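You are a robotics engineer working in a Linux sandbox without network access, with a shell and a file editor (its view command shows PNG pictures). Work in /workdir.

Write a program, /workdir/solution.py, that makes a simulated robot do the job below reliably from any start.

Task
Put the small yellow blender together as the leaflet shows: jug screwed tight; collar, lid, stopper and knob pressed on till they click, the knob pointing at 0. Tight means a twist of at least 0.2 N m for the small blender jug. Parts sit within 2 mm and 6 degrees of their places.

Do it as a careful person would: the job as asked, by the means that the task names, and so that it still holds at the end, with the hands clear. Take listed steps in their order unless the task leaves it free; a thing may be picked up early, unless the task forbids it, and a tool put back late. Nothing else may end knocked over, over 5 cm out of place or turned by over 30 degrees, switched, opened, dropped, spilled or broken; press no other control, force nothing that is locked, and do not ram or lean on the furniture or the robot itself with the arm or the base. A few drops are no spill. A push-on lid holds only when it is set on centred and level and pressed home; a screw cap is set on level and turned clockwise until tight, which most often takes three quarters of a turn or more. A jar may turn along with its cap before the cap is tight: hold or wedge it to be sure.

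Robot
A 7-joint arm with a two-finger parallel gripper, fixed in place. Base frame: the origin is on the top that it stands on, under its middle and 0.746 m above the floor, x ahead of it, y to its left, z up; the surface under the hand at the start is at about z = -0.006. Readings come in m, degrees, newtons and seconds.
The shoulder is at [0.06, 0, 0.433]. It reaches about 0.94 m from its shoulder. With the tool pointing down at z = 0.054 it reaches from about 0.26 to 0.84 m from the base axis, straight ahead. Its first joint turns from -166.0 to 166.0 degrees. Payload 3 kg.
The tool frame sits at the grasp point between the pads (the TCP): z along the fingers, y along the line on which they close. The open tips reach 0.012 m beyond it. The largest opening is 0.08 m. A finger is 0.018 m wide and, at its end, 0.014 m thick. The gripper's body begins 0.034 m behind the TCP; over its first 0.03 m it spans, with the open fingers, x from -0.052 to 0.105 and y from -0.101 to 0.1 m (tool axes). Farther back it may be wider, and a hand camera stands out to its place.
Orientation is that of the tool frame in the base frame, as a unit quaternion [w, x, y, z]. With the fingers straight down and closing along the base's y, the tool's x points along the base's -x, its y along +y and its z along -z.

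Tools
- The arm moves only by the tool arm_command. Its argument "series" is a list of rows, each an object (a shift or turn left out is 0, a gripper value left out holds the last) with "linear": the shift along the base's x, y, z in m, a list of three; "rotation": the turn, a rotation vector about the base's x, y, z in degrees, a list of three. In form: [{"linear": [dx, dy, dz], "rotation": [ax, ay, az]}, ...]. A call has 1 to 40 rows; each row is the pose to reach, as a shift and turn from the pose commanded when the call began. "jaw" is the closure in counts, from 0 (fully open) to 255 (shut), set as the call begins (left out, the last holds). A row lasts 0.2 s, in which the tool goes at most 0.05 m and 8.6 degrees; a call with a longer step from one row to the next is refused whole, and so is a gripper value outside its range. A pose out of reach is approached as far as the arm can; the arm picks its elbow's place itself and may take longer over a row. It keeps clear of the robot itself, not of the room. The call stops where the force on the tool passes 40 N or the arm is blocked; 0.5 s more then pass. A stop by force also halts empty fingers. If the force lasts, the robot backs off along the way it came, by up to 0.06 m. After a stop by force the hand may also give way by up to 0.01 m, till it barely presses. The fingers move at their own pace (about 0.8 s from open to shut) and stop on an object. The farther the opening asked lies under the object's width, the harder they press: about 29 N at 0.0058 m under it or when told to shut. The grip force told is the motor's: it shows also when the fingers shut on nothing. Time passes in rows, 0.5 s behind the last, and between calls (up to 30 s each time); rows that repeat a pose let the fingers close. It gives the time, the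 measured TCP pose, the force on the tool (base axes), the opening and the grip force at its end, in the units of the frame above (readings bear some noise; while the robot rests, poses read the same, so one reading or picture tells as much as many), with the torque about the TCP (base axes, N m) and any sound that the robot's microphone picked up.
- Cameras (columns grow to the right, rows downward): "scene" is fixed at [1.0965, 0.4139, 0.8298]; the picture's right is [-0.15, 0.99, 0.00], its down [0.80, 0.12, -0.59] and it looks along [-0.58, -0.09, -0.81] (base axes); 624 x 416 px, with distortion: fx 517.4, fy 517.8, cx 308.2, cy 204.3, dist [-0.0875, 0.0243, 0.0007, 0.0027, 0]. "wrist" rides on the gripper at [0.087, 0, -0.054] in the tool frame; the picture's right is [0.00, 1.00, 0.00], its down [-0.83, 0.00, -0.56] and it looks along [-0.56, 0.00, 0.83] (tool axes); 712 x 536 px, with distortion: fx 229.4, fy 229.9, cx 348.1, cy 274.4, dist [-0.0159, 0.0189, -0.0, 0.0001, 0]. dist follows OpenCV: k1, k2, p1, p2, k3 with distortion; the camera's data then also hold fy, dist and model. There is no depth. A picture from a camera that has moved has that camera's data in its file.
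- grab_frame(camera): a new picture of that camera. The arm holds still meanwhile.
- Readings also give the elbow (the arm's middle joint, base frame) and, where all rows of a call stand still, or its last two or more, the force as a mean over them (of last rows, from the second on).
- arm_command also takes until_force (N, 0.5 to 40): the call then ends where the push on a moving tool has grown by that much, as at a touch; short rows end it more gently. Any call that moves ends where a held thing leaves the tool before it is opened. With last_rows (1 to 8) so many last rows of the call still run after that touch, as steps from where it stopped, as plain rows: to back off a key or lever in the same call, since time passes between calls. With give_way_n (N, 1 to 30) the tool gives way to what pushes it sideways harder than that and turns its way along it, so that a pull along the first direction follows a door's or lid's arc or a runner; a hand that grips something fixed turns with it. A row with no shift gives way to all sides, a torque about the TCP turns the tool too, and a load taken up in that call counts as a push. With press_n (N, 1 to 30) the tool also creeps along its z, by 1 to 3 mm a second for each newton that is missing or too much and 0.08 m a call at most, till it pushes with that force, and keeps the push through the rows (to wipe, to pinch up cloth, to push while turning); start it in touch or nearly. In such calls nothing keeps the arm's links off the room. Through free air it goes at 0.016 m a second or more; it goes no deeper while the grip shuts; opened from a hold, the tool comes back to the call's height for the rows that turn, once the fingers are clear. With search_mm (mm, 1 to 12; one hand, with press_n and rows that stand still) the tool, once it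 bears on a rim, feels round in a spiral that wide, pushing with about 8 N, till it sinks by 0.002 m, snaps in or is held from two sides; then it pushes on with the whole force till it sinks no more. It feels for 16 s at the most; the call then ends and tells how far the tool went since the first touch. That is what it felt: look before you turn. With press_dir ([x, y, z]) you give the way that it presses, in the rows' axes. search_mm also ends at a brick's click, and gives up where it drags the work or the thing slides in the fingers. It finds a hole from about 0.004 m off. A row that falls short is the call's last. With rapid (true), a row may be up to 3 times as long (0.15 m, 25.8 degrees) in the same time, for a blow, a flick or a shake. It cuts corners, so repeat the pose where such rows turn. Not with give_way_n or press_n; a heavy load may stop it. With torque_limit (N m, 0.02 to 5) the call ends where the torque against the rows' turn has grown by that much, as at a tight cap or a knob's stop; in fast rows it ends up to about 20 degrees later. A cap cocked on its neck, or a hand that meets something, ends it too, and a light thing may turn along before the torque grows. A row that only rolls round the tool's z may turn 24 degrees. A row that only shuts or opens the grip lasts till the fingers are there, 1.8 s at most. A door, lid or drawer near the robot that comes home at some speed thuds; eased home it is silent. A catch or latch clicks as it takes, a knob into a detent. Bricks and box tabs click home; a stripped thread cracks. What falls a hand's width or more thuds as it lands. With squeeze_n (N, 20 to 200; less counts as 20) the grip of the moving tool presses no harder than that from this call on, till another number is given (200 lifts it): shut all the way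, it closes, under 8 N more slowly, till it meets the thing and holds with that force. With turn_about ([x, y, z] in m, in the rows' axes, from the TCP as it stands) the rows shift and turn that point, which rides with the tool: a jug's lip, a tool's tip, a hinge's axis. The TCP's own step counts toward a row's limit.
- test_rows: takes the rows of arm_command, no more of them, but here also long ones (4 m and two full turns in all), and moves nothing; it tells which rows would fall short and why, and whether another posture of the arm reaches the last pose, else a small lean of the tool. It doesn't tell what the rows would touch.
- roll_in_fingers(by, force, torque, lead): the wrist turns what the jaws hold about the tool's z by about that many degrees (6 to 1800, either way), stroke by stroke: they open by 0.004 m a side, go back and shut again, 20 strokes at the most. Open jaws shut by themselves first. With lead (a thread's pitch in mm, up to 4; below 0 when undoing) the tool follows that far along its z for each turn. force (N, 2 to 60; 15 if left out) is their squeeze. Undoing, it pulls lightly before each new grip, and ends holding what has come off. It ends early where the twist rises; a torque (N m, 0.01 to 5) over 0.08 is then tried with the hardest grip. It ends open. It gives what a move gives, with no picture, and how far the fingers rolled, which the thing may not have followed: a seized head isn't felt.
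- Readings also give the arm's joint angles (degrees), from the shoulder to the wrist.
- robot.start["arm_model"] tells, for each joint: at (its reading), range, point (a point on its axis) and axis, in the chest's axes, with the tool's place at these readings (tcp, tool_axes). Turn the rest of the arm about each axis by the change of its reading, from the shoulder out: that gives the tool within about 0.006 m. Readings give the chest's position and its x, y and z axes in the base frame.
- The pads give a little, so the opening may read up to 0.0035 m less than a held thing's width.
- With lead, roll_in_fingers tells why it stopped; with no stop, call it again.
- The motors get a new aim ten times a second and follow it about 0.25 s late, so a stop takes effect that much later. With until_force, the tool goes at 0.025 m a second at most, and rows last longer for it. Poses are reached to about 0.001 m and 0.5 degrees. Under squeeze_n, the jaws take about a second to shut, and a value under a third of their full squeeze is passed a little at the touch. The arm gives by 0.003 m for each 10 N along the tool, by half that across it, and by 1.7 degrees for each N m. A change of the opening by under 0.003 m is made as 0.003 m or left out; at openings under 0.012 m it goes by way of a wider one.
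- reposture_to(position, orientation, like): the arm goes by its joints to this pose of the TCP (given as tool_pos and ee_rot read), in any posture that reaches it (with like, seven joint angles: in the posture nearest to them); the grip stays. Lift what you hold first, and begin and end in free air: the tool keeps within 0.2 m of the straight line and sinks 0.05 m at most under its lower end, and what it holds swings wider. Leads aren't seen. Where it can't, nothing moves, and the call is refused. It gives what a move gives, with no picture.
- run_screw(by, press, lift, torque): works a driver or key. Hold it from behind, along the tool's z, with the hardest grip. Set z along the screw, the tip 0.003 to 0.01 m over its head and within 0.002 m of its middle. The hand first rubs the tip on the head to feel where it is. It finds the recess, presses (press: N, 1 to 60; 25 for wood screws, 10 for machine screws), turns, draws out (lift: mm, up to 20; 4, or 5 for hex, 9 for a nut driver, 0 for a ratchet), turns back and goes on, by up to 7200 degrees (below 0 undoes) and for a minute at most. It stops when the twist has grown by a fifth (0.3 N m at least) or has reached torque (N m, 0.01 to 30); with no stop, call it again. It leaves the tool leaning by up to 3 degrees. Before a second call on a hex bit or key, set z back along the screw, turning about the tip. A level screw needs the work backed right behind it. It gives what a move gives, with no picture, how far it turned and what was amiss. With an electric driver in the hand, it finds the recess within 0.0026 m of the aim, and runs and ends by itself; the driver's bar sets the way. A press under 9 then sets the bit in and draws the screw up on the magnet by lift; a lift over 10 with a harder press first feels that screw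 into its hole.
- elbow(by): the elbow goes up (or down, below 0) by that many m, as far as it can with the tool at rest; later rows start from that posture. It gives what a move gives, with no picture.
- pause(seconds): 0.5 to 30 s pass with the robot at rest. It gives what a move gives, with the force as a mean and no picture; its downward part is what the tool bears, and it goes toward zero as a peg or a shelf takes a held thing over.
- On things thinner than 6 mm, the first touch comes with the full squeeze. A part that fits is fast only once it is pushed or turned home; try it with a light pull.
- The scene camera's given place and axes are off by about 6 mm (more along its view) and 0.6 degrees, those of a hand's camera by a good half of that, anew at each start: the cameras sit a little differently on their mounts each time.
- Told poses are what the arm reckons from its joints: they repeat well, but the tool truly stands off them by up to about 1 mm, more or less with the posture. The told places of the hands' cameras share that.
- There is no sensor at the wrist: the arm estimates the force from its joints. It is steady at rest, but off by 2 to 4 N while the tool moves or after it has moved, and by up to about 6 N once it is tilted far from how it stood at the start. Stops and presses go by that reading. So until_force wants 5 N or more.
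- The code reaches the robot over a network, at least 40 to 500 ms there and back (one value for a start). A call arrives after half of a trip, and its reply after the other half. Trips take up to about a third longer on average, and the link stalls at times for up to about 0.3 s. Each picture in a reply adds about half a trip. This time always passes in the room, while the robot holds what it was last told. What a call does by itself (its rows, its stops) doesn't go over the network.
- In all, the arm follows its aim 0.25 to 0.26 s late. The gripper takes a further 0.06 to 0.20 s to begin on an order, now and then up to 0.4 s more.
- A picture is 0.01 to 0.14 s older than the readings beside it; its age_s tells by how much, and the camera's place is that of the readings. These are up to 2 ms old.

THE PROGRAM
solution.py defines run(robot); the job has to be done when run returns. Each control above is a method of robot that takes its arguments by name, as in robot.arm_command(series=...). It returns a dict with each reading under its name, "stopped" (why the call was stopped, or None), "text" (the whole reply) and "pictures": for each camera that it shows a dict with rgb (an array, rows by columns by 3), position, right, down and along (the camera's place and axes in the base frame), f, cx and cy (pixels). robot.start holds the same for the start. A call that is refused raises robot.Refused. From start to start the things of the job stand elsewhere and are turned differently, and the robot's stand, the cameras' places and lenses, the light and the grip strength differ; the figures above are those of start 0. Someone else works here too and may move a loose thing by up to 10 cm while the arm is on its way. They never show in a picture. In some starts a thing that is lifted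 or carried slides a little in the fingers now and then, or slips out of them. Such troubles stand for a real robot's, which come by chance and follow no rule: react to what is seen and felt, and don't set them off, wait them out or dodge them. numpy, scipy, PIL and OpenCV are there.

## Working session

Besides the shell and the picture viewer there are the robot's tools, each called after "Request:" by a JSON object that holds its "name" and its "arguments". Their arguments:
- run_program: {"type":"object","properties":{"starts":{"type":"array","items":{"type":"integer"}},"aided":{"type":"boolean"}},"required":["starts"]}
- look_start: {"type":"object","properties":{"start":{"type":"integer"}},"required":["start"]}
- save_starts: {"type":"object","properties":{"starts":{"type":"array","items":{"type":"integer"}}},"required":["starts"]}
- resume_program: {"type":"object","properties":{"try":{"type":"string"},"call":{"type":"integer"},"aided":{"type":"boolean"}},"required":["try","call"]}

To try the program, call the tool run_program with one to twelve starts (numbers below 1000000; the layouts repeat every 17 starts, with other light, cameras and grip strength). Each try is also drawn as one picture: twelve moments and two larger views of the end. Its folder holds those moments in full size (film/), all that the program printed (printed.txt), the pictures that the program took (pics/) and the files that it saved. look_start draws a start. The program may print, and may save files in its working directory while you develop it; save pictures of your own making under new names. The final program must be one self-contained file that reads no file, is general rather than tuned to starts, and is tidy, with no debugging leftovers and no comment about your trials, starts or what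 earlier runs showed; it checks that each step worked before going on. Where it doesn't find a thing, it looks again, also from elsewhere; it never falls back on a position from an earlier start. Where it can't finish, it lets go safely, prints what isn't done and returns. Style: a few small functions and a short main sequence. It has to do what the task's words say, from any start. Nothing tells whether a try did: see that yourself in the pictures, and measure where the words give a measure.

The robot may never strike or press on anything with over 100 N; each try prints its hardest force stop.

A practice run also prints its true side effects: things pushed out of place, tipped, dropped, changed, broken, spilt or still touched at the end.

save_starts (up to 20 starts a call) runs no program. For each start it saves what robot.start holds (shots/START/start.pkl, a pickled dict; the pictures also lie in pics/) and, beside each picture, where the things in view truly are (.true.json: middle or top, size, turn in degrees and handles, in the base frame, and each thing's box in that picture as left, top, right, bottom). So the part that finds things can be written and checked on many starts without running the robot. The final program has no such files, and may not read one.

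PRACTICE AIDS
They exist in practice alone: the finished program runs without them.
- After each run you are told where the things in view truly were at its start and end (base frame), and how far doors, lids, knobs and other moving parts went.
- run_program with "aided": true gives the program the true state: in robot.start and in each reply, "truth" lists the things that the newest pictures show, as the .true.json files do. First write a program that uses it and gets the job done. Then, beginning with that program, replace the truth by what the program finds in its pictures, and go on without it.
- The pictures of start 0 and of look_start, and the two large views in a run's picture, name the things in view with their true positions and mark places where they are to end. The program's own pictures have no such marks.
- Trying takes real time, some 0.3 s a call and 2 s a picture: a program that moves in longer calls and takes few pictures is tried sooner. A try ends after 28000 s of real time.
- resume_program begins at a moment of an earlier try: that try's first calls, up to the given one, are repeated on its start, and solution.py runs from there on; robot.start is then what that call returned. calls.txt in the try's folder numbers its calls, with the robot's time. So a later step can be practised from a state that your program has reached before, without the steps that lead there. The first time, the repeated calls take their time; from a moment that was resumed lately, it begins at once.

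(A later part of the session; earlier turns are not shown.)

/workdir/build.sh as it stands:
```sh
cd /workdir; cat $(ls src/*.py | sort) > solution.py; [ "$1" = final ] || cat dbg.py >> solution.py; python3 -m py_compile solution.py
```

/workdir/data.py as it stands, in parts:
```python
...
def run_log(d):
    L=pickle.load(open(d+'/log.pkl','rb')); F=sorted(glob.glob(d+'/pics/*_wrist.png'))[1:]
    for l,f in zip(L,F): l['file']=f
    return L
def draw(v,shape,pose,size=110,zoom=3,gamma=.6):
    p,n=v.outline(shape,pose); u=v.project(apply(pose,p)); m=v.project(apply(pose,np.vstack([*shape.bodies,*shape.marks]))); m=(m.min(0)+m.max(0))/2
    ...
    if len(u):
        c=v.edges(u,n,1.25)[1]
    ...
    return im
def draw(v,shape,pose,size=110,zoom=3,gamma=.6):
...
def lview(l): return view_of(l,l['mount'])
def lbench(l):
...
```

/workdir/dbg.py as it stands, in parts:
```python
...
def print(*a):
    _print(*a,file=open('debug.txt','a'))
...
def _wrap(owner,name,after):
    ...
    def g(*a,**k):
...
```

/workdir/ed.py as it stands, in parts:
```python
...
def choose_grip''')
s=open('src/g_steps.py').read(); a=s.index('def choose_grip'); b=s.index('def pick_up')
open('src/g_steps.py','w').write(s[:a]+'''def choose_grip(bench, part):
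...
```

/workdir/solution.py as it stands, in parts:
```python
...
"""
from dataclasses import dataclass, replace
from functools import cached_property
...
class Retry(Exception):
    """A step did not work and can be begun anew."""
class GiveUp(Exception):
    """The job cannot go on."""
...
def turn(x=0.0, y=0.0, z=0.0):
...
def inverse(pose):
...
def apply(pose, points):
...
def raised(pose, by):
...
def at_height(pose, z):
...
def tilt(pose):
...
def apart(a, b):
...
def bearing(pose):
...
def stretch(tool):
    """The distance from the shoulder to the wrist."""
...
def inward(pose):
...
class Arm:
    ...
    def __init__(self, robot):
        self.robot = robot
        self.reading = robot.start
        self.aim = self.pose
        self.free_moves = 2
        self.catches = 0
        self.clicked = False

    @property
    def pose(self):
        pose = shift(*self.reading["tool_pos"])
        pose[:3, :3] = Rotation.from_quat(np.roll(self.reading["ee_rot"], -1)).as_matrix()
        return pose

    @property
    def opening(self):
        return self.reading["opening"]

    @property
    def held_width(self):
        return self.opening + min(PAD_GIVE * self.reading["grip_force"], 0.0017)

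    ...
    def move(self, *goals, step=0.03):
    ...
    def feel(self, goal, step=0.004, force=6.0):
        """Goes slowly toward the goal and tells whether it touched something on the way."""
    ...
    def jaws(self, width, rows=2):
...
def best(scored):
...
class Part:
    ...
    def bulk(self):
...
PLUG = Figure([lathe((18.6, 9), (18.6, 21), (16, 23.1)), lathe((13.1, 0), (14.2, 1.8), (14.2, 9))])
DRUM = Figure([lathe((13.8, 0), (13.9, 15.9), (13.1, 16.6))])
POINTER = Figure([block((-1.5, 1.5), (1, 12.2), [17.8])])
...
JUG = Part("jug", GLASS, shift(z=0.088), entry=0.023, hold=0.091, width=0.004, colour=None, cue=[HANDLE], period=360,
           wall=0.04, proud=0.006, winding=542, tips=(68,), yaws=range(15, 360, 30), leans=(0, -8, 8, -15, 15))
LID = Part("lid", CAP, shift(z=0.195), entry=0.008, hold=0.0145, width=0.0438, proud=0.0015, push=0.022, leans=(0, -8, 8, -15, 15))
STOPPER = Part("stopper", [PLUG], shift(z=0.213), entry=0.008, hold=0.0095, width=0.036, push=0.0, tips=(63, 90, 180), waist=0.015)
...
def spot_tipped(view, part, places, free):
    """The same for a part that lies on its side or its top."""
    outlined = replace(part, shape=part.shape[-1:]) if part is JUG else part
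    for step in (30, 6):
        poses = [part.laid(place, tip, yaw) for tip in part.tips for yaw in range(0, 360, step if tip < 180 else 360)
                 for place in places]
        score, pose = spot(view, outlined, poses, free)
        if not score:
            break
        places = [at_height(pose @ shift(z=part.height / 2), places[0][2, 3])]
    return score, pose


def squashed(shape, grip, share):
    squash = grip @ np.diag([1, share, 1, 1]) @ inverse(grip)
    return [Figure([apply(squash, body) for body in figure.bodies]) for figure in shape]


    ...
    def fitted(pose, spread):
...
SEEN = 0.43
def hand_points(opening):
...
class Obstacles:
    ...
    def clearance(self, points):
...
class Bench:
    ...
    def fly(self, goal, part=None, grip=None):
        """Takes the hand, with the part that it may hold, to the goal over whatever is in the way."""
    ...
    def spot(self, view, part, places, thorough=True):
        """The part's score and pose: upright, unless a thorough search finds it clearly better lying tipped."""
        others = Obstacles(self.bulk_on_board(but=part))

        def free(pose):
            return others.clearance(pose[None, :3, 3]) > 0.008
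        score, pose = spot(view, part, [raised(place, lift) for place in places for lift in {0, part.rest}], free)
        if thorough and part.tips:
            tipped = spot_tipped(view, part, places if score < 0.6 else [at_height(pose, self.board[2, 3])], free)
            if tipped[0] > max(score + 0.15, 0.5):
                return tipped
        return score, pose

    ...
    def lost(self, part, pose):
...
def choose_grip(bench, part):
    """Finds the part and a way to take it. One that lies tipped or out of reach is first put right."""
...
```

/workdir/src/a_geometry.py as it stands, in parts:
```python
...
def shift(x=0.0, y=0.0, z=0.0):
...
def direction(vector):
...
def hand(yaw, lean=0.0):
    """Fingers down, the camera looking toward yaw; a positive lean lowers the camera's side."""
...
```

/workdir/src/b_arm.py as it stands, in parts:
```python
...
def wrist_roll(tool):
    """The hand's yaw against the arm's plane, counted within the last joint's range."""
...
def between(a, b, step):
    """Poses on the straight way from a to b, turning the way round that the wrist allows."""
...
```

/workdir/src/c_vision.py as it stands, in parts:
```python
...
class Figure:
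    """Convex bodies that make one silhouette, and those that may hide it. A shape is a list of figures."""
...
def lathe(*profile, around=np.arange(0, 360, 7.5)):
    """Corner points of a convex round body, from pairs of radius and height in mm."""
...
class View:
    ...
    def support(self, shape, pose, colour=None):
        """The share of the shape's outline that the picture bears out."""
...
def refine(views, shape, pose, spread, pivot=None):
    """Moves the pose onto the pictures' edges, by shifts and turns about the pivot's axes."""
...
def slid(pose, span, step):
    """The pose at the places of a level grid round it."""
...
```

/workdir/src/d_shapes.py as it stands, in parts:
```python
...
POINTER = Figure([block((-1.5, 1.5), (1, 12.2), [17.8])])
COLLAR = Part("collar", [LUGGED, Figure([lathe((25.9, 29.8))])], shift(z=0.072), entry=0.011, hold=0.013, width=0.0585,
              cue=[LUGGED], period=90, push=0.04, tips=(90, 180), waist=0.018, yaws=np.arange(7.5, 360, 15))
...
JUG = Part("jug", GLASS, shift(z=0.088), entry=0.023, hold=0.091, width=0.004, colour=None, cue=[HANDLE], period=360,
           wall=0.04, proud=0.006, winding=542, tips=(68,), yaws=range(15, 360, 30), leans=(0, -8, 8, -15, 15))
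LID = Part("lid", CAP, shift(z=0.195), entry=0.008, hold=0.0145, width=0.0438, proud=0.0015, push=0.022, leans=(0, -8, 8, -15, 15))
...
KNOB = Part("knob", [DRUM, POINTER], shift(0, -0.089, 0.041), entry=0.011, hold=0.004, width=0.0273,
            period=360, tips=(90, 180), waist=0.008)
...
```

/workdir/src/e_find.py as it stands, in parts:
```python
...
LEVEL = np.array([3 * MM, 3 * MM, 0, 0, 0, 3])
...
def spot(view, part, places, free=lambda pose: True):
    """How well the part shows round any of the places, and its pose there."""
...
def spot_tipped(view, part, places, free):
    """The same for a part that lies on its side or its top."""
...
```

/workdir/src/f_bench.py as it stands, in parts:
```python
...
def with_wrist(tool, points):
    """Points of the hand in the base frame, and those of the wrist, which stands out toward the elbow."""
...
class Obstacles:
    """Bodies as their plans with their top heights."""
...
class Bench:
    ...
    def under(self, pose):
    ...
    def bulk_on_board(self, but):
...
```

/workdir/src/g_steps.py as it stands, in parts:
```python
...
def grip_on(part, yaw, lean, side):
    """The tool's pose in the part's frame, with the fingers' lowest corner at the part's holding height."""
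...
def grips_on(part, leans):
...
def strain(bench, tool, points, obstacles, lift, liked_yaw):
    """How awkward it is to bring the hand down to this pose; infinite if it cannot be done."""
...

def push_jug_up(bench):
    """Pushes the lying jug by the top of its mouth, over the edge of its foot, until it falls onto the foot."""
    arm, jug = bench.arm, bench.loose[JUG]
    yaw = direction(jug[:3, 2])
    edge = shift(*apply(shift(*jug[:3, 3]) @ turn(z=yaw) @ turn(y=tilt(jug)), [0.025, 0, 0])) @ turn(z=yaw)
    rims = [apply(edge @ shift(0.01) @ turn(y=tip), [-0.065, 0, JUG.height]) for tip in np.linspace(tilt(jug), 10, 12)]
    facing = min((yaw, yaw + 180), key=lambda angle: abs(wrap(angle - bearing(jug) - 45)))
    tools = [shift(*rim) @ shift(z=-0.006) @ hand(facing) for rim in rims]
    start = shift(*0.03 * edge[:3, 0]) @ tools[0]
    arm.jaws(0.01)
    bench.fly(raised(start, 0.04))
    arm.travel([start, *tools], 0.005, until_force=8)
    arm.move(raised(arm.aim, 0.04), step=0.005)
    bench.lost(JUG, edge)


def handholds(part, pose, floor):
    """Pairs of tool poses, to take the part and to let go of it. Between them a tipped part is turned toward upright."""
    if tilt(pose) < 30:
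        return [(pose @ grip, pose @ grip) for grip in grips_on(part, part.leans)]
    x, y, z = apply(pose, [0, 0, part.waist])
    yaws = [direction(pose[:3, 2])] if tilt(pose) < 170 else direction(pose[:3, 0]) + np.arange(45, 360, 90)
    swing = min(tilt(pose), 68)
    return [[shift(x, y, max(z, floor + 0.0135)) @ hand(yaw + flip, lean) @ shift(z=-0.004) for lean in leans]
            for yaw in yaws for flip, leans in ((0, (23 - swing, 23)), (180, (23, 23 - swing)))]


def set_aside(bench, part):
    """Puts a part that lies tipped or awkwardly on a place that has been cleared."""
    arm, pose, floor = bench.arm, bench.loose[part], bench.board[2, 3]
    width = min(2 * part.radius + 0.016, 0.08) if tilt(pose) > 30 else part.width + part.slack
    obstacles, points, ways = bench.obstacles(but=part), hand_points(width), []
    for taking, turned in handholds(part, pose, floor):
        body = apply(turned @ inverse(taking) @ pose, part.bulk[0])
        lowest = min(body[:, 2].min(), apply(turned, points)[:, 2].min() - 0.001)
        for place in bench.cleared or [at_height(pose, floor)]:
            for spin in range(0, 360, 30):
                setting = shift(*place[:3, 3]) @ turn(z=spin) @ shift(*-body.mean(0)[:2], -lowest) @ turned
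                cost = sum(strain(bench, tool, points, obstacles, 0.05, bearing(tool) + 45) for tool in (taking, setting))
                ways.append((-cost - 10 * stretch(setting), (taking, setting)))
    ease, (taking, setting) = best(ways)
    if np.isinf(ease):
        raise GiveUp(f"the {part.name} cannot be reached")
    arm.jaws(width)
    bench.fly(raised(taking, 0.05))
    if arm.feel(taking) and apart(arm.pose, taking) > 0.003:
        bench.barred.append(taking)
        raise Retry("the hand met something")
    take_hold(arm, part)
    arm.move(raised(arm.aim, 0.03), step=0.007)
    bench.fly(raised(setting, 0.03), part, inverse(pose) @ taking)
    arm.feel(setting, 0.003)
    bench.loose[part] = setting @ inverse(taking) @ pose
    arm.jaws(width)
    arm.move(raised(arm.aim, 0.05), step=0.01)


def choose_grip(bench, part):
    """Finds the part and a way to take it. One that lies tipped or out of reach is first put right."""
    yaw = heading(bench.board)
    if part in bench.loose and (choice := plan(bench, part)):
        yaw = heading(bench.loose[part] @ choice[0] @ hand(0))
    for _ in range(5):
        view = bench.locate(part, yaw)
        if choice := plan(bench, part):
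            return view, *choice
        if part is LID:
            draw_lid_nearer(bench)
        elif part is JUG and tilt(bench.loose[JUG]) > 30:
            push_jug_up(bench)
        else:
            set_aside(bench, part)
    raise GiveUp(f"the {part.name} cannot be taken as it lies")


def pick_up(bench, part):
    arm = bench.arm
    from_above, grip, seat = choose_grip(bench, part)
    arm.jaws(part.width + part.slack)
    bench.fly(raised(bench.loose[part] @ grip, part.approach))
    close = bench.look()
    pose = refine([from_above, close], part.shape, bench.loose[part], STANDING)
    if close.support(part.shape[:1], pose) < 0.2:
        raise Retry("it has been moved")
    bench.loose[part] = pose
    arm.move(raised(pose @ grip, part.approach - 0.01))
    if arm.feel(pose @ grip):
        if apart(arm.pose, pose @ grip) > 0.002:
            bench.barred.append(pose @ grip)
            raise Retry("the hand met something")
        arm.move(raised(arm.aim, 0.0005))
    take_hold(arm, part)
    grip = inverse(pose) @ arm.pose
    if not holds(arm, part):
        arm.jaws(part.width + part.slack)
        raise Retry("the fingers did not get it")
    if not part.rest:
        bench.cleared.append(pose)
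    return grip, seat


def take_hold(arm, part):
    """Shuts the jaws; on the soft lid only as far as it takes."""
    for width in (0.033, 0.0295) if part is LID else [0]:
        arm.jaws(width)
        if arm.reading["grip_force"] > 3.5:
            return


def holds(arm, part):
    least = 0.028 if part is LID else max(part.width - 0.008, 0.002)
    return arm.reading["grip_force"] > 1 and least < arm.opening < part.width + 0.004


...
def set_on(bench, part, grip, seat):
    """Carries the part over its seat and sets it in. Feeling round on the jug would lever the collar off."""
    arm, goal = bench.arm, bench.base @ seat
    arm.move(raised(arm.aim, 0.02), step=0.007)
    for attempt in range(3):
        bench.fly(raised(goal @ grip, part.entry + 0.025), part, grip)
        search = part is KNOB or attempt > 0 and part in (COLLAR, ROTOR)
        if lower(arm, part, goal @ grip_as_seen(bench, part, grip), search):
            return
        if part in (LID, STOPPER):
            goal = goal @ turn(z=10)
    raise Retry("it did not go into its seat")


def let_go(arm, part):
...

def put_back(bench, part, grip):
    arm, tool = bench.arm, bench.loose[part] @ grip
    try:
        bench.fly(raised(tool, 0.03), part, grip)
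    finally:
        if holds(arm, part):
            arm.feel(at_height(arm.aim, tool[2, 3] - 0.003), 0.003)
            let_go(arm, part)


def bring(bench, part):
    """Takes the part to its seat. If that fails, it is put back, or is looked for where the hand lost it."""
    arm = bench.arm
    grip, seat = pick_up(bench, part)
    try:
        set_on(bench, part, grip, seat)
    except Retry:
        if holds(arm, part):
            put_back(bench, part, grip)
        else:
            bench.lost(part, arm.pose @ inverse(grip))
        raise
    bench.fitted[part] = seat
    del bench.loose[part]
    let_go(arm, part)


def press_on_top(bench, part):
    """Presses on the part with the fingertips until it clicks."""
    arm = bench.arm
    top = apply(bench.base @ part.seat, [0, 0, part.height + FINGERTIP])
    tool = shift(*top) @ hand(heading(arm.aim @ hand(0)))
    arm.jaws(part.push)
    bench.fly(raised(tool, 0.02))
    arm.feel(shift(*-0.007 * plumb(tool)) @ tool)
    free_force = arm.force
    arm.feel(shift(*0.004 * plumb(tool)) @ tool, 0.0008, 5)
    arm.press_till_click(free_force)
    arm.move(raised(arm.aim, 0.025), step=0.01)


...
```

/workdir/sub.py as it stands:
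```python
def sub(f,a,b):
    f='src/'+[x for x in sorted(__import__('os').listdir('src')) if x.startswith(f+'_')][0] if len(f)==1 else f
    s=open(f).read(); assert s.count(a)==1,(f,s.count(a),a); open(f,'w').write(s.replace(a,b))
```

View /workdir/o.png

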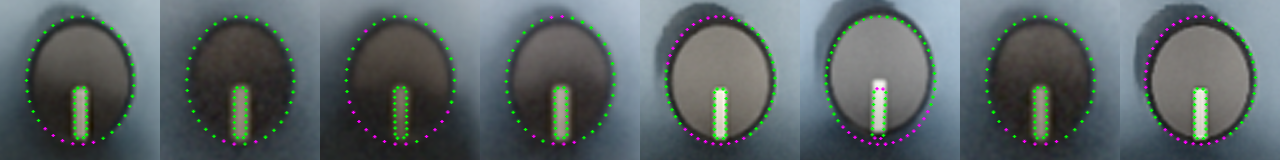

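```bash
cd /workdir && cat > t23.py <<'E'
from data import *
V=[];W=[]
for d in sorted(glob.glob('runs/041*')+glob.glob('runs/032*')+glob.glob('runs/037*')):
    for l in run_log(d):
        if l['tag'] in('locate','pick_up') and l['part']=='knob' and 'knob' in l['truth']:
            v=lview(l); c=l['truth']['knob']['centre']; place=shift(c[0],c[1],l['board'][2,3])
            s0,p0=spot(v,KNOB,[place])
            if s0: (V if l['tag']=='locate' else W).append((v,p0))
for r in (13.1,13.3,13.5,13.7,13.9):
  for h in (15.9,16.4):
    S=[Figure([lathe((r,0),(r,h),(r-.7,h+.7))])]; print(r,h,*[np.sort([v.support(S,refine([v],S+[POINTER],refine([v],S,p,LEVEL),LEVEL),'plain') for v,p in X])[::4] for X in (V,W)])
E
python3 t23.py
```

```text
13.1 15.9 [0.6  0.74 0.74 0.79 0.83 0.87] [0.29 0.41 0.46 0.47 0.51]
13.1 16.4 [0.59 0.73 0.77 0.79 0.81 0.87] [0.34 0.51 0.56 0.62 0.67]
13.3 15.9 [0.67 0.73 0.76 0.8  0.81 0.88] [0.34 0.47 0.55 0.59 0.67]
13.3 16.4 [0.63 0.73 0.76 0.8  0.81 0.88] [0.35 0.57 0.61 0.65 0.73]
13.5 15.9 [0.54 0.65 0.73 0.8  0.85 0.87] [0.41 0.53 0.58 0.63 0.71]
13.5 16.4 [0.55 0.61 0.7  0.79 0.83 0.87] [0.46 0.55 0.57 0.64 0.69]
13.7 15.9 [0.51 0.56 0.64 0.78 0.84 0.87] [0.48 0.51 0.56 0.6  0.67]
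13.7 16.4 [0.5  0.56 0.63 0.74 0.83 0.87] [0.45 0.5  0.54 0.57 0.65]
13.9 15.9 [0.51 0.55 0.58 0.75 0.78 0.82] [0.45 0.48 0.51 0.55 0.63]
13.9 16.4 [0.51 0.54 0.57 0.75 0.77 0.82] [0.39 0.43 0.45 0.53 0.59]
```

```bash
cd /workdir && cat > e1.py <<'E'
from sub import sub
sub('d','''DRUM = Figure([lathe((13.8, 0), (13.9, 15.9), (13.1, 16.6))])''','''PLUG_FOOT = Figure([lathe((13.3, 0))])
DRUM = Figure([lathe((13.4, 0), (13.4, 16.2), (12.7, 16.9))])''')
sub('e','''    for step in (30, 6):''','''    for step in (10 if part is JUG else 30, 5):''')
sub('e','''def squashed(''','''def lies_tipped(view, part, upright, tipped):
    """Decides between two fits, each a score and a pose. Knob and stopper have much the same outline either way up."""
    if tipped[0] < 0.5:
        return False
    if part is KNOB and upright[0] > SEEN:
        return view.support([POINTER], upright[1]) < 0.5
    if part is STOPPER and tilt(tipped[1]) > 170:
        return view.support([PLUG_FOOT], tipped[1]) > 0.55
    return tipped[0] > upright[0] + 0.15


def squashed(''')
sub('f','''            if tipped[0] > max(score + 0.15, 0.5):''','''            if lies_tipped(view, part, (score, pose), tipped):''')
sub('b','''    @property
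    def force(self):''','''    @property
    def gripping(self):
        return self.reading["grip_force"] > 1 and self.opening > 0.002

    @property
    def force(self):''')
s=open('src/g_steps.py').read()
a=s.index('def set_aside'); b=s.index('def choose_grip')
s=s[:a]+'''def way_aside(bench, part, width):
    """Tool poses to take the part and to put it down on a place that has been cleared."""
    pose, obstacles, points, ways = bench.loose[part], bench.obstacles(but=part), hand_points(width), []

    def ease(tool):
        wrist_room = min(obstacles.clearance(apply(tool, [[0, 0, -0.2]])), 0.2)
        leaning_out = max(-inward(tool) @ tool[:3, 2], 0)
        return (40 * wrist_room - 8 * leaning_out - 10 * abs(stretch(tool) - 0.5)
                - strain(bench, tool, points, obstacles, 0.05, bearing(tool) + 45))
    for taking, turned in handholds(part, pose, bench.board[2, 3]):
        body = apply(turned @ inverse(taking) @ pose, part.bulk[0])
        lowest = min(body[:, 2].min(), apply(turned, points)[:, 2].min() - 0.001)
        settings = [place @ turn(z=spin) @ shift(*-body.mean(0)[:2], -lowest) @ turned
                    for place in bench.cleared or [bench.under(pose)] for spin in range(0, 360, 30)]
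        ways += [(ease(taking) + ease(setting), (taking, setting)) for setting in settings]
    score, way = best(ways)
    if np.isinf(score):
        raise GiveUp(f"the {part.name} cannot be reached")
    return way


def set_aside(bench, part):
    """Puts right a part that lies tipped, or where no grip that suits its seat can get at it."""
    arm, pose = bench.arm, bench.loose[part]
    width = min(2 * part.radius + 0.016, 0.08) if tilt(pose) > 30 else part.width + part.slack
    taking, setting = way_aside(bench, part, width)
    grip = inverse(pose) @ taking
    arm.jaws(width)
    bench.fly(raised(taking, 0.05))
    reach_down(bench, taking)
    take_hold(arm, part)
    with carrying(bench, part, grip):
        bench.fly(raised(setting, 0.03), part, grip)
        arm.feel(setting, 0.003)
    bench.loose[part] = setting @ inverse(grip)
    arm.jaws(width)
    arm.move(raised(arm.aim, 0.05), step=0.01)


'''+s[b:]
open('src/g_steps.py','w').write(s)
sub('g','''    if arm.feel(pose @ grip):
        if apart(arm.pose, pose @ grip) > 0.002:
            bench.barred.append(pose @ grip)
            raise Retry("the hand met something")
        arm.move(raised(arm.aim, 0.0005))
    take_hold''','''    reach_down(bench, pose @ grip)
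    take_hold''')
sub('g','''        raise Retry("the fingers did not get it")
    if not part.rest:
        bench.cleared.append(pose)''','''        del bench.loose[part]
        raise Retry("the fingers did not get it")
    if not part.rest:
        bench.cleared.append(bench.under(pose))''')
sub('g','''def take_hold(''','''def reach_down(bench, tool):
    arm = bench.arm
    if arm.feel(tool):
        if apart(arm.pose, tool) > 0.002:
            bench.barred.append(tool)
            raise Retry("the hand met something")
        arm.move(raised(arm.aim, 0.0005))


def take_hold(''')
sub('g','''    least = 0.028 if part is LID else max(part.width - 0.008, 0.002)
    return arm.reading["grip_force"] > 1 and least < arm.opening < part.width + 0.004''','''    return arm.gripping and part.width - (0.016 if part is LID else 0.008) < arm.opening < part.width + 0.004''')
sub('g','''    arm.move(raised(arm.aim, 0.02), step=0.007)
    for attempt''','''    for attempt''')
s=open('src/g_steps.py').read()
a=s.index('def put_back'); b=s.index('def press_on_top')
s=s[:a]+'''def put_back(bench, part, grip):
    arm, tool = bench.arm, bench.loose[part] @ grip
    try:
        bench.fly(raised(tool, 0.03), part, grip)
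    finally:
        if arm.gripping:
            arm.feel(at_height(arm.aim, tool[2, 3] - 0.003), 0.003)
            let_go(arm, part)


@contextmanager
def carrying(bench, part, grip):
    """Lifts the part. If the steps within fail, it is put back, or is looked for where the hand lost it."""
    arm = bench.arm
    try:
        arm.move(raised(arm.aim, 0.02), step=0.007)
        yield
    except Retry:
        if arm.gripping:
            put_back(bench, part, grip)
        else:
            bench.lost(part, arm.pose @ inverse(grip))
        raise


def bring(bench, part):
    grip, seat = pick_up(bench, part)
    with carrying(bench, part, grip):
        set_on(bench, part, grip, seat)
    bench.fitted[part] = seat
    del bench.loose[part]
    let_go(bench.arm, part)


'''+s[b:]
open('src/g_steps.py','w').write(s)
sub('a','from dataclasses','from contextlib import contextmanager\nfrom dataclasses')
E
python3 e1.py && bash build.sh && python3 mkresume.py runs/037_start11 25 1; echo "PARTS[4:]=[]" >> solution.py
```

```text
(no output)
```

Request:
{"name": "resume_program", "arguments": {"try": "037_start11", "call": 98, "aided": true}}

```text
start 11: the program ran to its end; ended at 514 s after 40 calls; force stops 0; side effects: none; picture: runs/052_start11/film.png
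truly, at the start (base frame, m): yellow motor base middle [0.532, 0.242, 0.043], turned 29.0 degrees; steel rotor middle [0.354, 0.048, 0.021], turned 29.0 degrees; rubber gasket middle [0.339, 0.177, 0.01], turned 29.0 degrees; screw collar middle [0.441, 0.097, 0.017], turned 41.0 degrees; small blender jug middle [0.668, 0.349, 0.059], turned 49.0 degrees; small jug lid middle [0.807, 0.406, 0.015], turned 29.0 degrees; white stopper middle [0.797, 0.281, 0.013], turned 29.0 degrees; speed knob middle [0.71, 0.232, 0.01], turned 79.0 degrees; blue drying board middle [0.543, 0.223, 0.001], turned 29.0 degrees
truly, at the end (base frame, m): yellow motor base middle [0.532, 0.242, 0.043], turned 29.0 degrees; steel rotor middle [0.518, 0.267, 0.094], turned 30.0 degrees; rubber gasket middle [0.518, 0.266, 0.088], turned 30.0 degrees; screw collar middle [0.518, 0.267, 0.089], turned 30.0 degrees; small blender jug middle [0.67, 0.28, 0.033], turned 24.0 degrees; small jug lid middle [0.807, 0.406, 0.015], turned 29.0 degrees; white stopper middle [0.797, 0.281, 0.013], turned 29.0 degrees; speed knob middle [0.718, 0.227, 0.01], turned 78.0 degrees; blue drying board middle [0.543, 0.223, 0.001], turned 29.0 degrees; small blender leaflet middle [0.382, 0.466, 0.124], turned 32.0 degrees
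Not done: collar, rotor, gasket, jug (the jug is not to be seen)
catches 1 pops 0
```

```bash
cd /workdir && cut -c1-200 runs/052*/debug.txt; cat > t22.py <<'E'
from data import *
d=glob.glob('runs/052*')[0]
L=run_log(d); ims=[]
for i,l in enumerate(L[:7]):
    v=lview(l); b=lbench(l); t=l['truth']['jug']; c=t['centre']
    s,p=spot_tipped(v,JUG,[b.under(shift(*c))],lambda p:True); print(i,l['tag'],round(s,2),c,t['tilt'],t['yaw'])
    if p is not None: ims.append(draw(v,JUG.shape,p,None,240))
cv2.imwrite('o.png',np.hstack(ims)[...,::-1])
E
python3 t22.py
```

```text
[266 #3] tipped jug 66 [674.64 254.91  35.98] [0.674, 0.255, 0.037] 64
Not done: collar, rotor, gasket, jug (the jug is not to be seen)
0 locate 0.65 [0.674, 0.255, 0.037] 64 31.0
1 survey 0.56 [0.674, 0.255, 0.037] 64 31.0
2 survey 0.0 [0.674, 0.255, 0.037] 64 31.0
3 locate 0.61 [0.674, 0.255, 0.037] 64 31.0
4 locate 0.37 [0.67, 0.28, 0.033] 71 24.0
5 survey 0.46 [0.67, 0.28, 0.033] 71 24.0
6 survey 0.0 [0.67, 0.28, 0.033] 71 24.0
```

View /workdir/o.png

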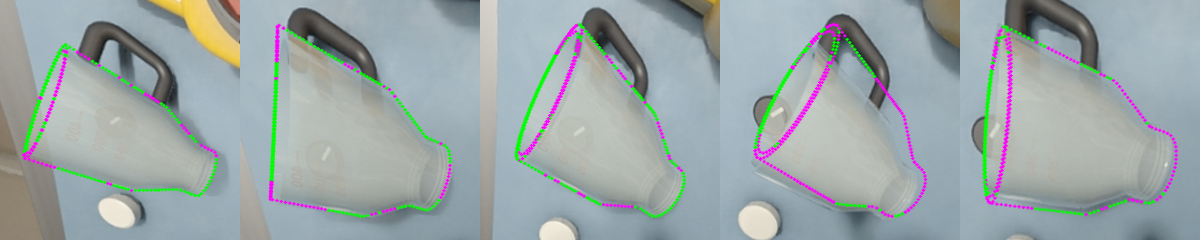

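```bash
cd /workdir && cat > e1.py <<'E'
from sub import sub
sub('d','tips=(68,)','tips=(71, 87)')
s=open('src/g_steps.py').read()
a=s.index('def push_jug_up'); b=s.index('def choose_grip')
s=s[:a]+'''def handholds(part, pose, floor):
    """Ways to take the part and turn it toward upright: the tool's pose before and after, and the grip."""
    if tilt(pose) < 30:
        return [(pose @ grip, pose @ grip, grip) for grip in grips_on(part, part.leans)]
    if part is JUG:
        top_of_mouth = shift(-JUG.wall, 0, JUG.hold + 0.01)
        pinch = shift(*pose[:3, 3]) @ turn(z=direction(pose[:3, 2])) @ turn(y=tilt(pose)) @ top_of_mouth
        hanging = pinch @ turn(y=-25) @ inverse(top_of_mouth)
        return [(hanging @ grip, grip, grip) for grip in (grip_on(JUG, 90, 0, 1), grip_on(JUG, -90, 0, -1))]
    x, y, z = apply(pose, [0, 0, part.waist])
    yaws = [direction(pose[:3, 2])] if tilt(pose) < 170 else direction(pose[:3, 0]) + np.arange(45, 360, 90)
    swing = min(tilt(pose), 68)
    pairs = [[shift(x, y, max(z, floor + 0.0135)) @ hand(yaw + flip, lean) @ shift(z=-0.004) for lean in leans]
             for yaw in yaws for flip, leans in ((0, (23 - swing, 23)), (180, (23, 23 - swing)))]
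    return [(taking, turned, inverse(pose) @ taking) for taking, turned in pairs]


def way_aside(bench, part, width):
    """The tool's poses to take the part and to put it down on a place that has been cleared, and the grip."""
    pose, obstacles, ways = bench.loose[part], bench.obstacles(but=part), []

    def ease(tool, *load):
        wrist_room = min(obstacles.clearance(apply(tool, [[0, 0, -0.2]])), 0.2)
        leaning_out = max(-inward(tool) @ tool[:3, 2], 0)
        return (40 * wrist_room - 8 * leaning_out - 10 * abs(stretch(tool) - 0.5)
                - strain(bench, tool, np.vstack([hand_points(width), *load]), obstacles, 0.05, bearing(tool) + 45))
    for taking, turned, grip in handholds(part, pose, bench.board[2, 3]):
        load = apply(inverse(grip), part.bulk[0])
        lowest = apply(turned, np.vstack([load, hand_points(width)]))[:, 2].min()
        centred = shift(*-apply(turned, load).mean(0)[:2], -lowest) @ turned
        settings = [place @ turn(z=spin) @ centred
                    for place in bench.cleared or [bench.under(pose)] for spin in range(0, 360, 30)]
        ways += [(ease(taking) + ease(setting, load), (taking, setting, grip)) for setting in settings]
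    score, way = best(ways)
    if np.isinf(score):
        raise GiveUp(f"the {part.name} cannot be reached")
    return way


def set_aside(bench, part):
    """Puts right a part that lies tipped, or where no grip that suits its seat can get at it."""
    arm, tipped = bench.arm, tilt(bench.loose[part]) > 30
    width = 0.036 if part.wall else min(2 * part.radius + 0.016, 0.08) if tipped else part.width + part.slack
    taking, setting, grip = way_aside(bench, part, width)
    arm.jaws(width)
    bench.fly(taking @ shift(z=-0.05))
    reach_down(bench, taking)
    take_hold(arm, part)
    with carrying(bench, part, grip):
        bench.fly(raised(setting, 0.03), part, grip)
        arm.feel(raised(setting, -0.006 * (part is JUG)), 0.003)
    bench.loose[part] = setting @ inverse(grip)
    arm.jaws(width)
    arm.move(raised(arm.aim, 0.05), step=0.01)


'''+s[b:]
open('src/g_steps.py','w').write(s)
sub('g','''        elif part is JUG and tilt(bench.loose[JUG]) > 30:
            push_jug_up(bench)
''','')
E
python3 e1.py; cat > t22.py <<'E'
from data import *
d=glob.glob('runs/052*')[0]
L=run_log(d); ims=[]
for i,l in enumerate(L[:9]):
    v=lview(l); b=lbench(l); t=l['truth']['jug']; c=t['centre']; b.cleared=[b.board@shift(-.149,-.112)]
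    s,p=spot_tipped(v,JUG,[b.under(shift(*c))],lambda p:True); print(i,l['tag'],round(s,2),c,t['tilt'],p is not None and (round(tilt(p)),round(direction(p[:3,2])),apply(p,[0,0,.115])*1e3))
    if p is not None: ims.append(draw(v,JUG.shape,p,None,200))
    if i==4:
        b.loose[JUG]=p
        for tk,_,g in handholds(JUG,p,0): print(tk[:3,2],stretch(tk),wrist_roll(tk),b.obstacles(JUG).clearance(with_wrist(tk,hand_points(.036))))
cv2.imwrite('o.png',np.hstack(ims)[...,::-1])
E
python3 t22.py
```

```text
0 locate 0.46 [0.674, 0.255, 0.037] 64 (72, -73, array([706.66, 212.21,  59.7 ]))
1 survey 0.61 [0.674, 0.255, 0.037] 64 (75, -80, array([696.53, 208.21,  56.62]))
2 survey 0.0 [0.674, 0.255, 0.037] 64 False
3 locate 0.46 [0.674, 0.255, 0.037] 64 (71, -80, array([697.73, 203.73,  62.57]))
4 locate 0.68 [0.67, 0.28, 0.033] 71 (71, -78, array([697.77, 233.77,  60.24]))
[-0.15  0.68 -0.72] 0.6123851740255509 -9.99327487104209 0.04237890853501032
[-0.15  0.68 -0.72] 0.612385174025551 170.0067251289579 0.04237890853501032
5 survey 0.49 [0.67, 0.28, 0.033] 71 (71, -78, array([700.88, 234.85,  61.68]))
6 survey 0.0 [0.67, 0.28, 0.033] 71 False
7 survey 0.36 [0.67, 0.28, 0.033] 71 (87, 109, array([669.49, 336.37,  47.07]))
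8 survey 0.69 [0.67, 0.28, 0.033] 71 (71, -78, array([698.37, 234.58,  60.24]))
```

View /workdir/o.png

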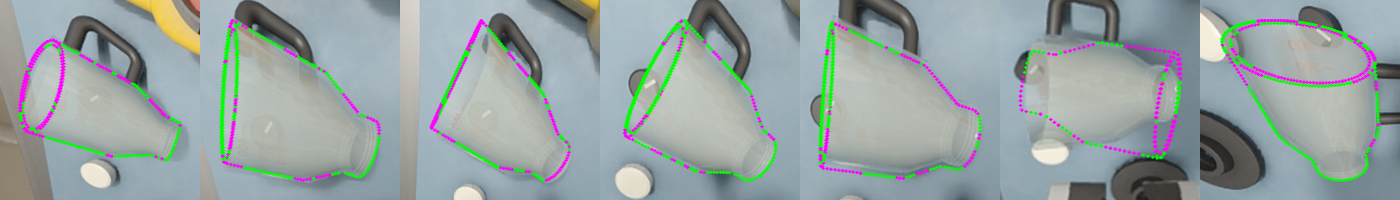

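```bash
cd /workdir && sed -i 's/tips=(71, 87)/tips=(65, 71, 87)/' src/d_shapes.py && bash build.sh && python3 mkresume.py runs/037_start11 25 1; echo "PARTS[4:]=[]" >> solution.py
```

```text
(no output)
```

Request:
{"name": "resume_program", "arguments": {"try": "037_start11", "call": 98, "aided": true}}

```text
start 11: the program ran to its end; ended at 488 s after 77 calls; force stops 0; side effects: none; picture: runs/053_start11/film.png
truly, at the start (base frame, m): yellow motor base middle [0.532, 0.242, 0.043], turned 29.0 degrees; steel rotor middle [0.354, 0.048, 0.021], turned 29.0 degrees; rubber gasket middle [0.339, 0.177, 0.01], turned 29.0 degrees; screw collar middle [0.441, 0.097, 0.017], turned 41.0 degrees; small blender jug middle [0.668, 0.349, 0.059], turned 49.0 degrees; small jug lid middle [0.807, 0.406, 0.015], turned 29.0 degrees; white stopper middle [0.797, 0.281, 0.013], turned 29.0 degrees; speed knob middle [0.71, 0.232, 0.01], turned 79.0 degrees; blue drying board middle [0.543, 0.223, 0.001], turned 29.0 degrees
truly, at the end (base frame, m): yellow motor base middle [0.532, 0.241, 0.043], turned 28.0 degrees; steel rotor middle [0.518, 0.267, 0.094], turned 26.0 degrees; rubber gasket middle [0.518, 0.267, 0.087], turned 27.0 degrees; screw collar middle [0.518, 0.267, 0.089], turned 26.0 degrees; small blender jug middle [0.499, 0.258, 0.147], turned 27.0 degrees; small jug lid middle [0.807, 0.406, 0.015], turned 29.0 degrees; white stopper middle [0.797, 0.281, 0.013], turned 29.0 degrees; speed knob middle [0.714, 0.227, 0.01], turned 82.0 degrees; blue drying board middle [0.543, 0.223, 0.001], turned 29.0 degrees; small blender leaflet middle [0.382, 0.466, 0.124], turned 32.0 degrees
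The jug: stopped in row 25: the held thing left the tool; the commanded pos
catches 1 pops 1
```

```bash
cd /workdir && cut -c1-160 runs/053*/debug.txt | head -30
```

```text
[296 #3] tipped jug 64 [673.75 256.15  37.04] [0.674, 0.255, 0.037] 64
The jug: stopped in row 25: the held thing left the tool; the commanded pose is now the measured one
[372 #6] JUG yaw -91 lean 2 open 0.0043 F 33 dz 0.3
  in hand [-0.4  -0.54  0.54] [-0.23  0.05 -0.1 ] 0.0043 0.82 0.82 TRUE [1.3 0.1 0.4] 0
  touch h 197.4 short 5.0 [-0.16 -0.14]
  jug on base [  0.    -0.     6.47 179.79] base [ 0.05 -0.37 -0.18]
  rim 0.0509 [-2.4, -2.1, 4.8] 199
   stroke 306 [-0.2] [ 0.5 -1.7  4.3]
  jug on base [   0.     -0.      2.99 -126.77] base [ 0.24 -0.37  0.78]
  rim 0.0509 [2.5, -0.5, 3.4] 199
    heard pop t 458.8 rows 22 ['torque_limit']
   stroke 544 [0.13 0.21 0.24 0.26 0.33 0.23 0.35 0.25 0.29 0.25 0.4  0.5  0.9 ] [-0.4 -2.6  5.9]
    heard snap t 474.0 rows 2 ['jaw']
  jug on base [ 0.    0.    0.32 -3.13] base [-0.27  0.09 -1.04]
  inspect 0.84 [ 0.    0.   -3.49] base [-0.11  0.1  -0.58] TRUE [-1.7  1.2  0.  -1. ] 0
```

```bash
cd /workdir && sed -n 106,116p runs/053*/calls.txt | tr '\n' ';'; cat > t22.py <<'E'
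from data import *
L=run_log(glob.glob('runs/053*')[0])
for l in L[3:6]: print(l['truth']['jug']['centre'],l['truth']['jug']['tilt'],l['loose']['jug'][:3,3])
b=lbench(L[3]); b.cleared=[b.board@shift(-.149,-.112)]
t,s,g=way_aside(b,JUG,.036); print(t[:3,3],s[:3,3],wrist_roll(t),wrist_roll(s), len(between(t,s,.02)))
print(apply(inverse(b.loose[JUG])@t,[[0,0,0],[0,0,.0123]])*1e3)
E
python3 t22.py
```

```text
106 296.8 s grab_frame;107 328.3 s arm_command;108 333.9 s arm_command;109 337.3 s arm_command;110 338.7 s arm_command;111 340.1 s arm_command;112 345.4 s arm_command;113 346.6 s arm_command;114 349.4 s arm_command;115 349.5 s grab_frame;116 355.9 s arm_command;[0.674, 0.255, 0.037] 64 [0.68 0.31 0.02]
[0.49, 0.138, 0.059] 0 [0.48 0.1  0.  ]
[0.49, 0.138, 0.059] 0 [0.49 0.12 0.  ]
[0.69 0.24 0.1 ] [0.48 0.08 0.1 ] 168.0736696466555 49.13218364660622 22
[[ 25.36  32.61 102.92]
 [ 21.85  28.1   92.03]]
```

```bash
cd /workdir && bash build.sh && python3 mkresume.py runs/037_start29 43 2; echo "PARTS[6:]=[]" >> solution.py; cat callof.py; tail -5 runs/049_start15/calls.txt; python3 callof.py runs/041_start34 knob | head -5
```

```text
import sys,pickle
d=sys.argv[1]; L=pickle.load(open(d+'/log.pkl','rb'))
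import glob,os
pics=[os.path.basename(f) for f in sorted(glob.glob(d+'/pics/*.png'))]; pics=[p for p in pics if not p.startswith('000')]
calls=[l.split()[0] for l in open(d+'/calls.txt') if 'grab_frame' in l]
w=[c for c,p in zip(calls,pics) if 'wrist' in p]
print(*['#%d %s %s @%s;'%(i,l['tag'],l['part'],c) for i,(l,c) in enumerate(zip(L,w)) if len(sys.argv)<3 or l['part']==sys.argv[2]])
51 107.2 s arm_command
52 107.2 s grab_frame
53 107.3 s grab_frame
54 108.7 s arm_command
55 111.5 s arm_command
#6 survey knob @18; #7 survey knob @20; #38 look_at_seat knob @204; #39 locate knob @206; #40 pick_up knob @209; #41 look_at_seat knob @212; #42 locate knob @214; #43 survey knob @216; #44 survey knob @218; #45 locate knob @220; #46 _end knob @223;
```

Request:
{"name": "resume_program", "arguments": {"try": "037_start29", "call": 224, "aided": true}}

```text
start 29: the program ran to its end; ended at 640 s after 56 calls; force stops 0; side effects: none; picture: runs/054_start29/film.png
truly, at the start (base frame, m): yellow motor base middle [0.42, 0.381, 0.05], turned 50.0 degrees; steel rotor middle [0.321, 0.137, 0.028], turned 50.0 degrees; rubber gasket middle [0.261, 0.253, 0.017], turned 50.0 degrees; screw collar middle [0.385, 0.214, 0.024], turned 62.0 degrees; small blender jug middle [0.509, 0.529, 0.066], turned 70.0 degrees; small jug lid middle [0.619, 0.631, 0.022], turned 50.0 degrees; white stopper middle [0.654, 0.51, 0.02], turned 50.0 degrees; speed knob middle [0.59, 0.434, 0.017], turned 100.0 degrees; blue drying board middle [0.436, 0.367, 0.008], turned 50.0 degrees
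truly, at the end (base frame, m): yellow motor base middle [0.419, 0.381, 0.05], turned 50.0 degrees; steel rotor middle [0.396, 0.4, 0.101], turned 49.0 degrees; screw collar middle [0.397, 0.4, 0.096], turned 48.0 degrees; small blender jug middle [0.385, 0.383, 0.154], turned 54.0 degrees; small jug lid middle [0.397, 0.4, 0.217], turned 50.0 degrees; white stopper middle [0.397, 0.4, 0.232], turned -142.0 degrees; speed knob middle [0.59, 0.434, 0.017], turned 100.0 degrees; blue drying board middle [0.436, 0.367, 0.008], turned 50.0 degrees; small blender leaflet middle [0.214, 0.594, 0.131], turned 54.0 degrees
catches 3 pops 0
```

```bash
cd /workdir && cut -c1-160 runs/054*/debug.txt | head -30
```

```text
[534 #4] tipped stopper 180 [545.73 283.12  20.04] [0.546, 0.283, 0.02] 180
[595 #7] STOPPER yaw -7 lean 0 open 0.0353 F 31 dz 0.0
  in hand [0.   0.08 0.14] [-0.   -0.   -0.01] 0.0353 0.96 0.99 TRUE [-0.6 -0.3  0.4] 0
  touch h 235.3 short 3.3 [ 0.37 -0.3 ]
  touch h 249.0 short 4.4 [0.55 1.83]
  press 7  h 248.8 [0.8 2.3 8.5] 
  press 11  h 248.7 [ 1.2  0.7 11.1] 
    heard snap t 629.3 rows 5 ['press_n']
  press 15  h 247.7 [ 0.1  1.  15.2] 
  inspect 1.00 [-0.    0.    1.25] base [-0.14  0.47  0.37] TRUE [  0.4   0.1  -1.  168. ] 0
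```

```bash
cd /workdir && bash build.sh && python3 mkresume.py runs/041_start15 10 0; sed -i 's/    b.cleared=.*//' solution.py; echo "PARTS[2:]=[]" >> solution.py; tail -12 solution.py | grep -o "b.fitted=.*" | cut -c1-100
```

```text
b.fitted={}
```

Request:
{"name": "resume_program", "arguments": {"try": "049_start15", "call": 55, "aided": true}}

```text
start 15: the program ran to its end; ended at 244 s after 37 calls; force stops 1, the hardest at 40 N; side effects: none; picture: runs/055_start15/film.png
truly, at the start (base frame, m): yellow motor base middle [0.48, 0.294, 0.042], turned 41.0 degrees; steel rotor middle [0.344, 0.069, 0.019], turned 41.0 degrees; rubber gasket middle [0.304, 0.193, 0.009], turned 41.0 degrees; screw collar middle [0.42, 0.135, 0.015], turned 53.0 degrees; small blender jug middle [0.591, 0.427, 0.058], turned 61.0 degrees; small jug lid middle [0.716, 0.511, 0.013], turned 41.0 degrees; white stopper middle [0.732, 0.386, 0.012], turned 41.0 degrees; speed knob middle [0.656, 0.32, 0.009], turned 91.0 degrees; blue drying board middle [0.494, 0.279, 0.0], turned 41.0 degrees; small blender leaflet middle [0.249, 0.485, 0.123], turned 39.0 degrees
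truly, at the end (base frame, m): yellow motor base middle [0.48, 0.294, 0.042], turned 41.0 degrees; steel rotor middle [0.304, 0.096, 0.015], turned 30.0 degrees; rubber gasket middle [0.304, 0.193, 0.009], turned 41.0 degrees; screw collar middle [0.36, 0.177, 0.015], turned 28.0 degrees; small blender jug middle [0.591, 0.427, 0.058], turned 59.0 degrees; small jug lid middle [0.716, 0.511, 0.013], turned 41.0 degrees; white stopper middle [0.678, 0.435, 0.012], turned 41.0 degrees; speed knob middle [0.657, 0.32, 0.009], turned 91.0 degrees; blue drying board middle [0.494, 0.279, 0.0], turned 41.0 degrees; small blender leaflet middle [0.249, 0.485, 0.123], turned 39.0 degrees
Not done: collar, rotor (the collar is not to be seen)
catches 0 pops 0
```

```bash
cd /workdir && cut -c1-160 runs/055*/debug.txt | grep -v press | head -30;  bash build.sh && python3 mkresume.py runs/041_start34 41 3
```

```text
[127 #1] tipped collar 91 [368.37 161.42  29.3 ] [0.368, 0.162, 0.03] 90
Not done: collar, rotor (the collar is not to be seen)
```

Request:
{"name": "resume_program", "arguments": {"try": "041_start34", "call": 212, "aided": true}}

```text
start 34: the program ran to its end; ended at 603 s after 44 calls; force stops 0; side effects: none; picture: runs/056_start34/film.png
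truly, at the start (base frame, m): yellow motor base middle [0.469, 0.314, 0.046], turned 44.0 degrees; steel rotor middle [0.346, 0.082, 0.023], turned 44.0 degrees; rubber gasket middle [0.298, 0.202, 0.013], turned 44.0 degrees; screw collar middle [0.418, 0.151, 0.019], turned 56.0 degrees; small blender jug middle [0.572, 0.452, 0.062], turned 64.0 degrees; small jug lid middle [0.691, 0.544, 0.017], turned 44.0 degrees; white stopper middle [0.715, 0.42, 0.016], turned 44.0 degrees; speed knob middle [0.643, 0.35, 0.013], turned 94.0 degrees; blue drying board middle [0.483, 0.299, 0.004], turned 44.0 degrees
truly, at the end (base frame, m): yellow motor base middle [0.469, 0.314, 0.046], turned 44.0 degrees; steel rotor middle [0.449, 0.335, 0.096], turned 42.0 degrees; rubber gasket middle [0.448, 0.335, 0.09], turned 34.0 degrees; screw collar middle [0.449, 0.335, 0.091], turned 42.0 degrees; small blender jug middle [0.433, 0.321, 0.149], turned 43.0 degrees; small jug lid middle [0.449, 0.335, 0.212], turned 45.0 degrees; white stopper middle [0.449, 0.335, 0.228], turned 30.0 degrees; speed knob middle [0.51, 0.271, 0.053], turned 44.0 degrees; blue drying board middle [0.483, 0.299, 0.004], turned 44.0 degrees; small blender leaflet middle [0.351, 0.554, 0.127], turned 47.0 degrees
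catches 4 pops 0
```

```bash
cd /workdir && cut -c1-160 runs/056*/debug.txt | grep -v press | head -30
```

```text
  touch h 47.6 short 31.3 [-1.77 -3.58]
[564 #5] KNOB yaw 89 lean 29 open 0.0270 F 30 dz -0.2
  in hand [-0.05 -0.12 -0.36] [-0.   -0.   -0.74] 0.027 0.81 0.82 TRUE [-0.6 -0.2  0.2] 0
  touch h 60.7 short 3.9 [-0.15  0.39]
  inspect 0.88 [ 0.09 -0.45  0.66] base [ 0.67 -0.31 -0.28] TRUE [-0.4  0.6 -1.   0. ] 0
```

```bash
cd /workdir && sed -n 56,72p runs/055*/calls.txt | tr '\n' ';'; cat > t22.py <<'E'
from data import *
L=run_log(glob.glob('runs/055*')[0]); ims=[]
for l in L[1:5]:
    v=lview(l); b=lbench(l); t=l['truth']['collar']; c=t['centre']
    s,p=b.spot(v,COLLAR,slid(b.under(shift(*c)),.04,.04)); s2,p2=spot(v,COLLAR,[b.under(shift(*c))]); print(l['tag'],c,t['tilt'],s,s2,Obstacles(b.bulk_on_board(COLLAR)).clearance(np.array([c])-[0,0,.015]))
    ims.append(draw(v,COLLAR.shape,p2 if p2 is not None else b.under(shift(*c)),300,1))
cv2.imwrite('o.png',np.hstack(ims)[...,::-1])
b=lbench(L[1]); b.cleared=[]
t,s,g=way_aside(b,COLLAR,.08); print(t[:3,3],t[:3,2],s[:3,3],s[:3,2],wrist_roll(t),wrist_roll(s))
E
python3 t22.py
```

```text
56 115.8 s arm_command;57 115.8 s grab_frame;58 127.6 s arm_command;59 127.7 s grab_frame;60 134.6 s arm_command;61 138.6 s arm_command;62 141.9 s arm_command;63 143.8 s arm_command;64 145.2 s arm_command;65 149.6 s arm_command;66 152.6 s arm_command;67 153.7 s arm_command;68 155.7 s arm_command;69 158.9 s arm_command;70 158.9 s grab_frame;71 170.8 s arm_command;72 170.8 s grab_frame;locate [0.368, 0.162, 0.03] 90 0.47141668 0.47141668 0.04628326634664409
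locate [0.36, 0.177, 0.015] 0 0.0 0.0 0.03352836316834745
survey [0.36, 0.177, 0.015] 0 0.7702525 0.7702525 0.03352836316834745
survey [0.36, 0.177, 0.015] 0 0.41558766 0.41558766 0.03352836316834745
[0.37 0.16 0.03] [-0.27  0.29 -0.92] [0.36 0.17 0.03] [-0.21 -0.68 -0.71] 105.77245708262507 42.464225280365724
```

View /workdir/o.png

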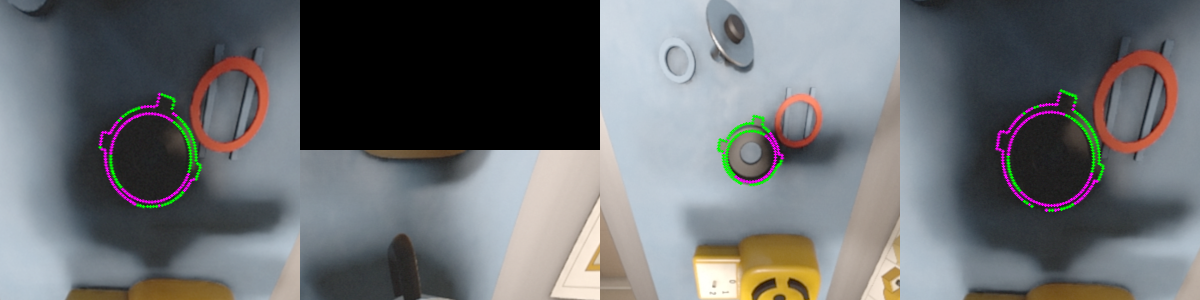

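```bash
cd /workdir && sed -n 213,232p runs/056*/calls.txt | tr '\n' ';' | sed 's/arm_command//g'; cat > t22.py <<'E'
from data import *
L=run_log(glob.glob('runs/056*')[0]); ims=[]
for l in L[:6]: print(l['tag'],l['truth']['knob']['centre'],l['loose']['knob'][:3,3]*1e3)
b=lbench(L[2]); b.cleared=[b.board@shift(-.149,-.112)]
t,s,g=way_aside(b,KNOB,.047); print(t[:3,3],t[:3,2],s[:3,3],s[:3,2],wrist_roll(t),wrist_roll(s),stretch(s),b.obstacles(KNOB).clearance(with_wrist(s,hand_points(.047))))
E
python3 t22.py
```

```text
213 498.2 s ;214 498.6 s grab_frame;215 502.8 s ;216 503.2 s grab_frame;217 507.7 s ;218 508.1 s grab_frame;219 511.6 s ;220 512.1 s grab_frame;221 519.3 s ;222 523.6 s ;223 527.3 s ;224 529.1 s ;225 530.8 s ;226 538.9 s ;227 541.5 s ;228 543.2 s ;229 545.6 s ;230 550.4 s ;231 550.8 s grab_frame;232 553.6 s ;look_at_seat [0.71, 0.35, 0.013] [642.44 349.66   4.38]
locate [0.71, 0.35, 0.013] [642.44 349.66   4.38]
locate [0.71, 0.35, 0.013] [722.24 264.41  17.8 ]
locate [0.71, 0.35, 0.013] [709.95 349.08   4.38]
locate [0.419, 0.148, 0.013] [419.27 150.08   4.38]
pick_up [0.419, 0.148, 0.013] [418.26 147.42   4.38]
[0.73 0.26 0.02] [-0.27  0.28 -0.92] [0.42 0.15 0.02] [-0.34  0.62 -0.71] 113.06229685735133 -83.74774113792765 0.4190508125810403 0.024323615554627198
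```

```bash
cd /workdir && cat >> dbg.py <<'E'
_wrap(Arm,'feel',lambda r,a,goal,*x,**k:r and apart(a.pose,goal)>.009 and print('   far touch',a.reading['stopped'][:150],a.force,a.reading['joint angles'] if 'joint angles' in a.reading else ''))
E
cat > e1.py <<'E'
from sub import sub
sub('f','''        for _ in range(4):
            if part not in self.loose:
                self.survey''','''        for _ in range(6):
            if part not in self.loose:
                self.survey''')
sub('f','''                del self.loose[part]
                continue''','''                del self.loose[part]
                yaw += 100
                continue''')
E
python3 e1.py; bash build.sh && python3 mkresume.py runs/056_start34 3 3; cat >> solution.py <<'E'
def fit(b,p):
    choose_grip(b,p)
_wrap(Arm,'command',lambda r,a,rows,**k:print(len(rows),a.pose[:3,3]*1e3,a.force,r))
E
```

```text
(no output)
```

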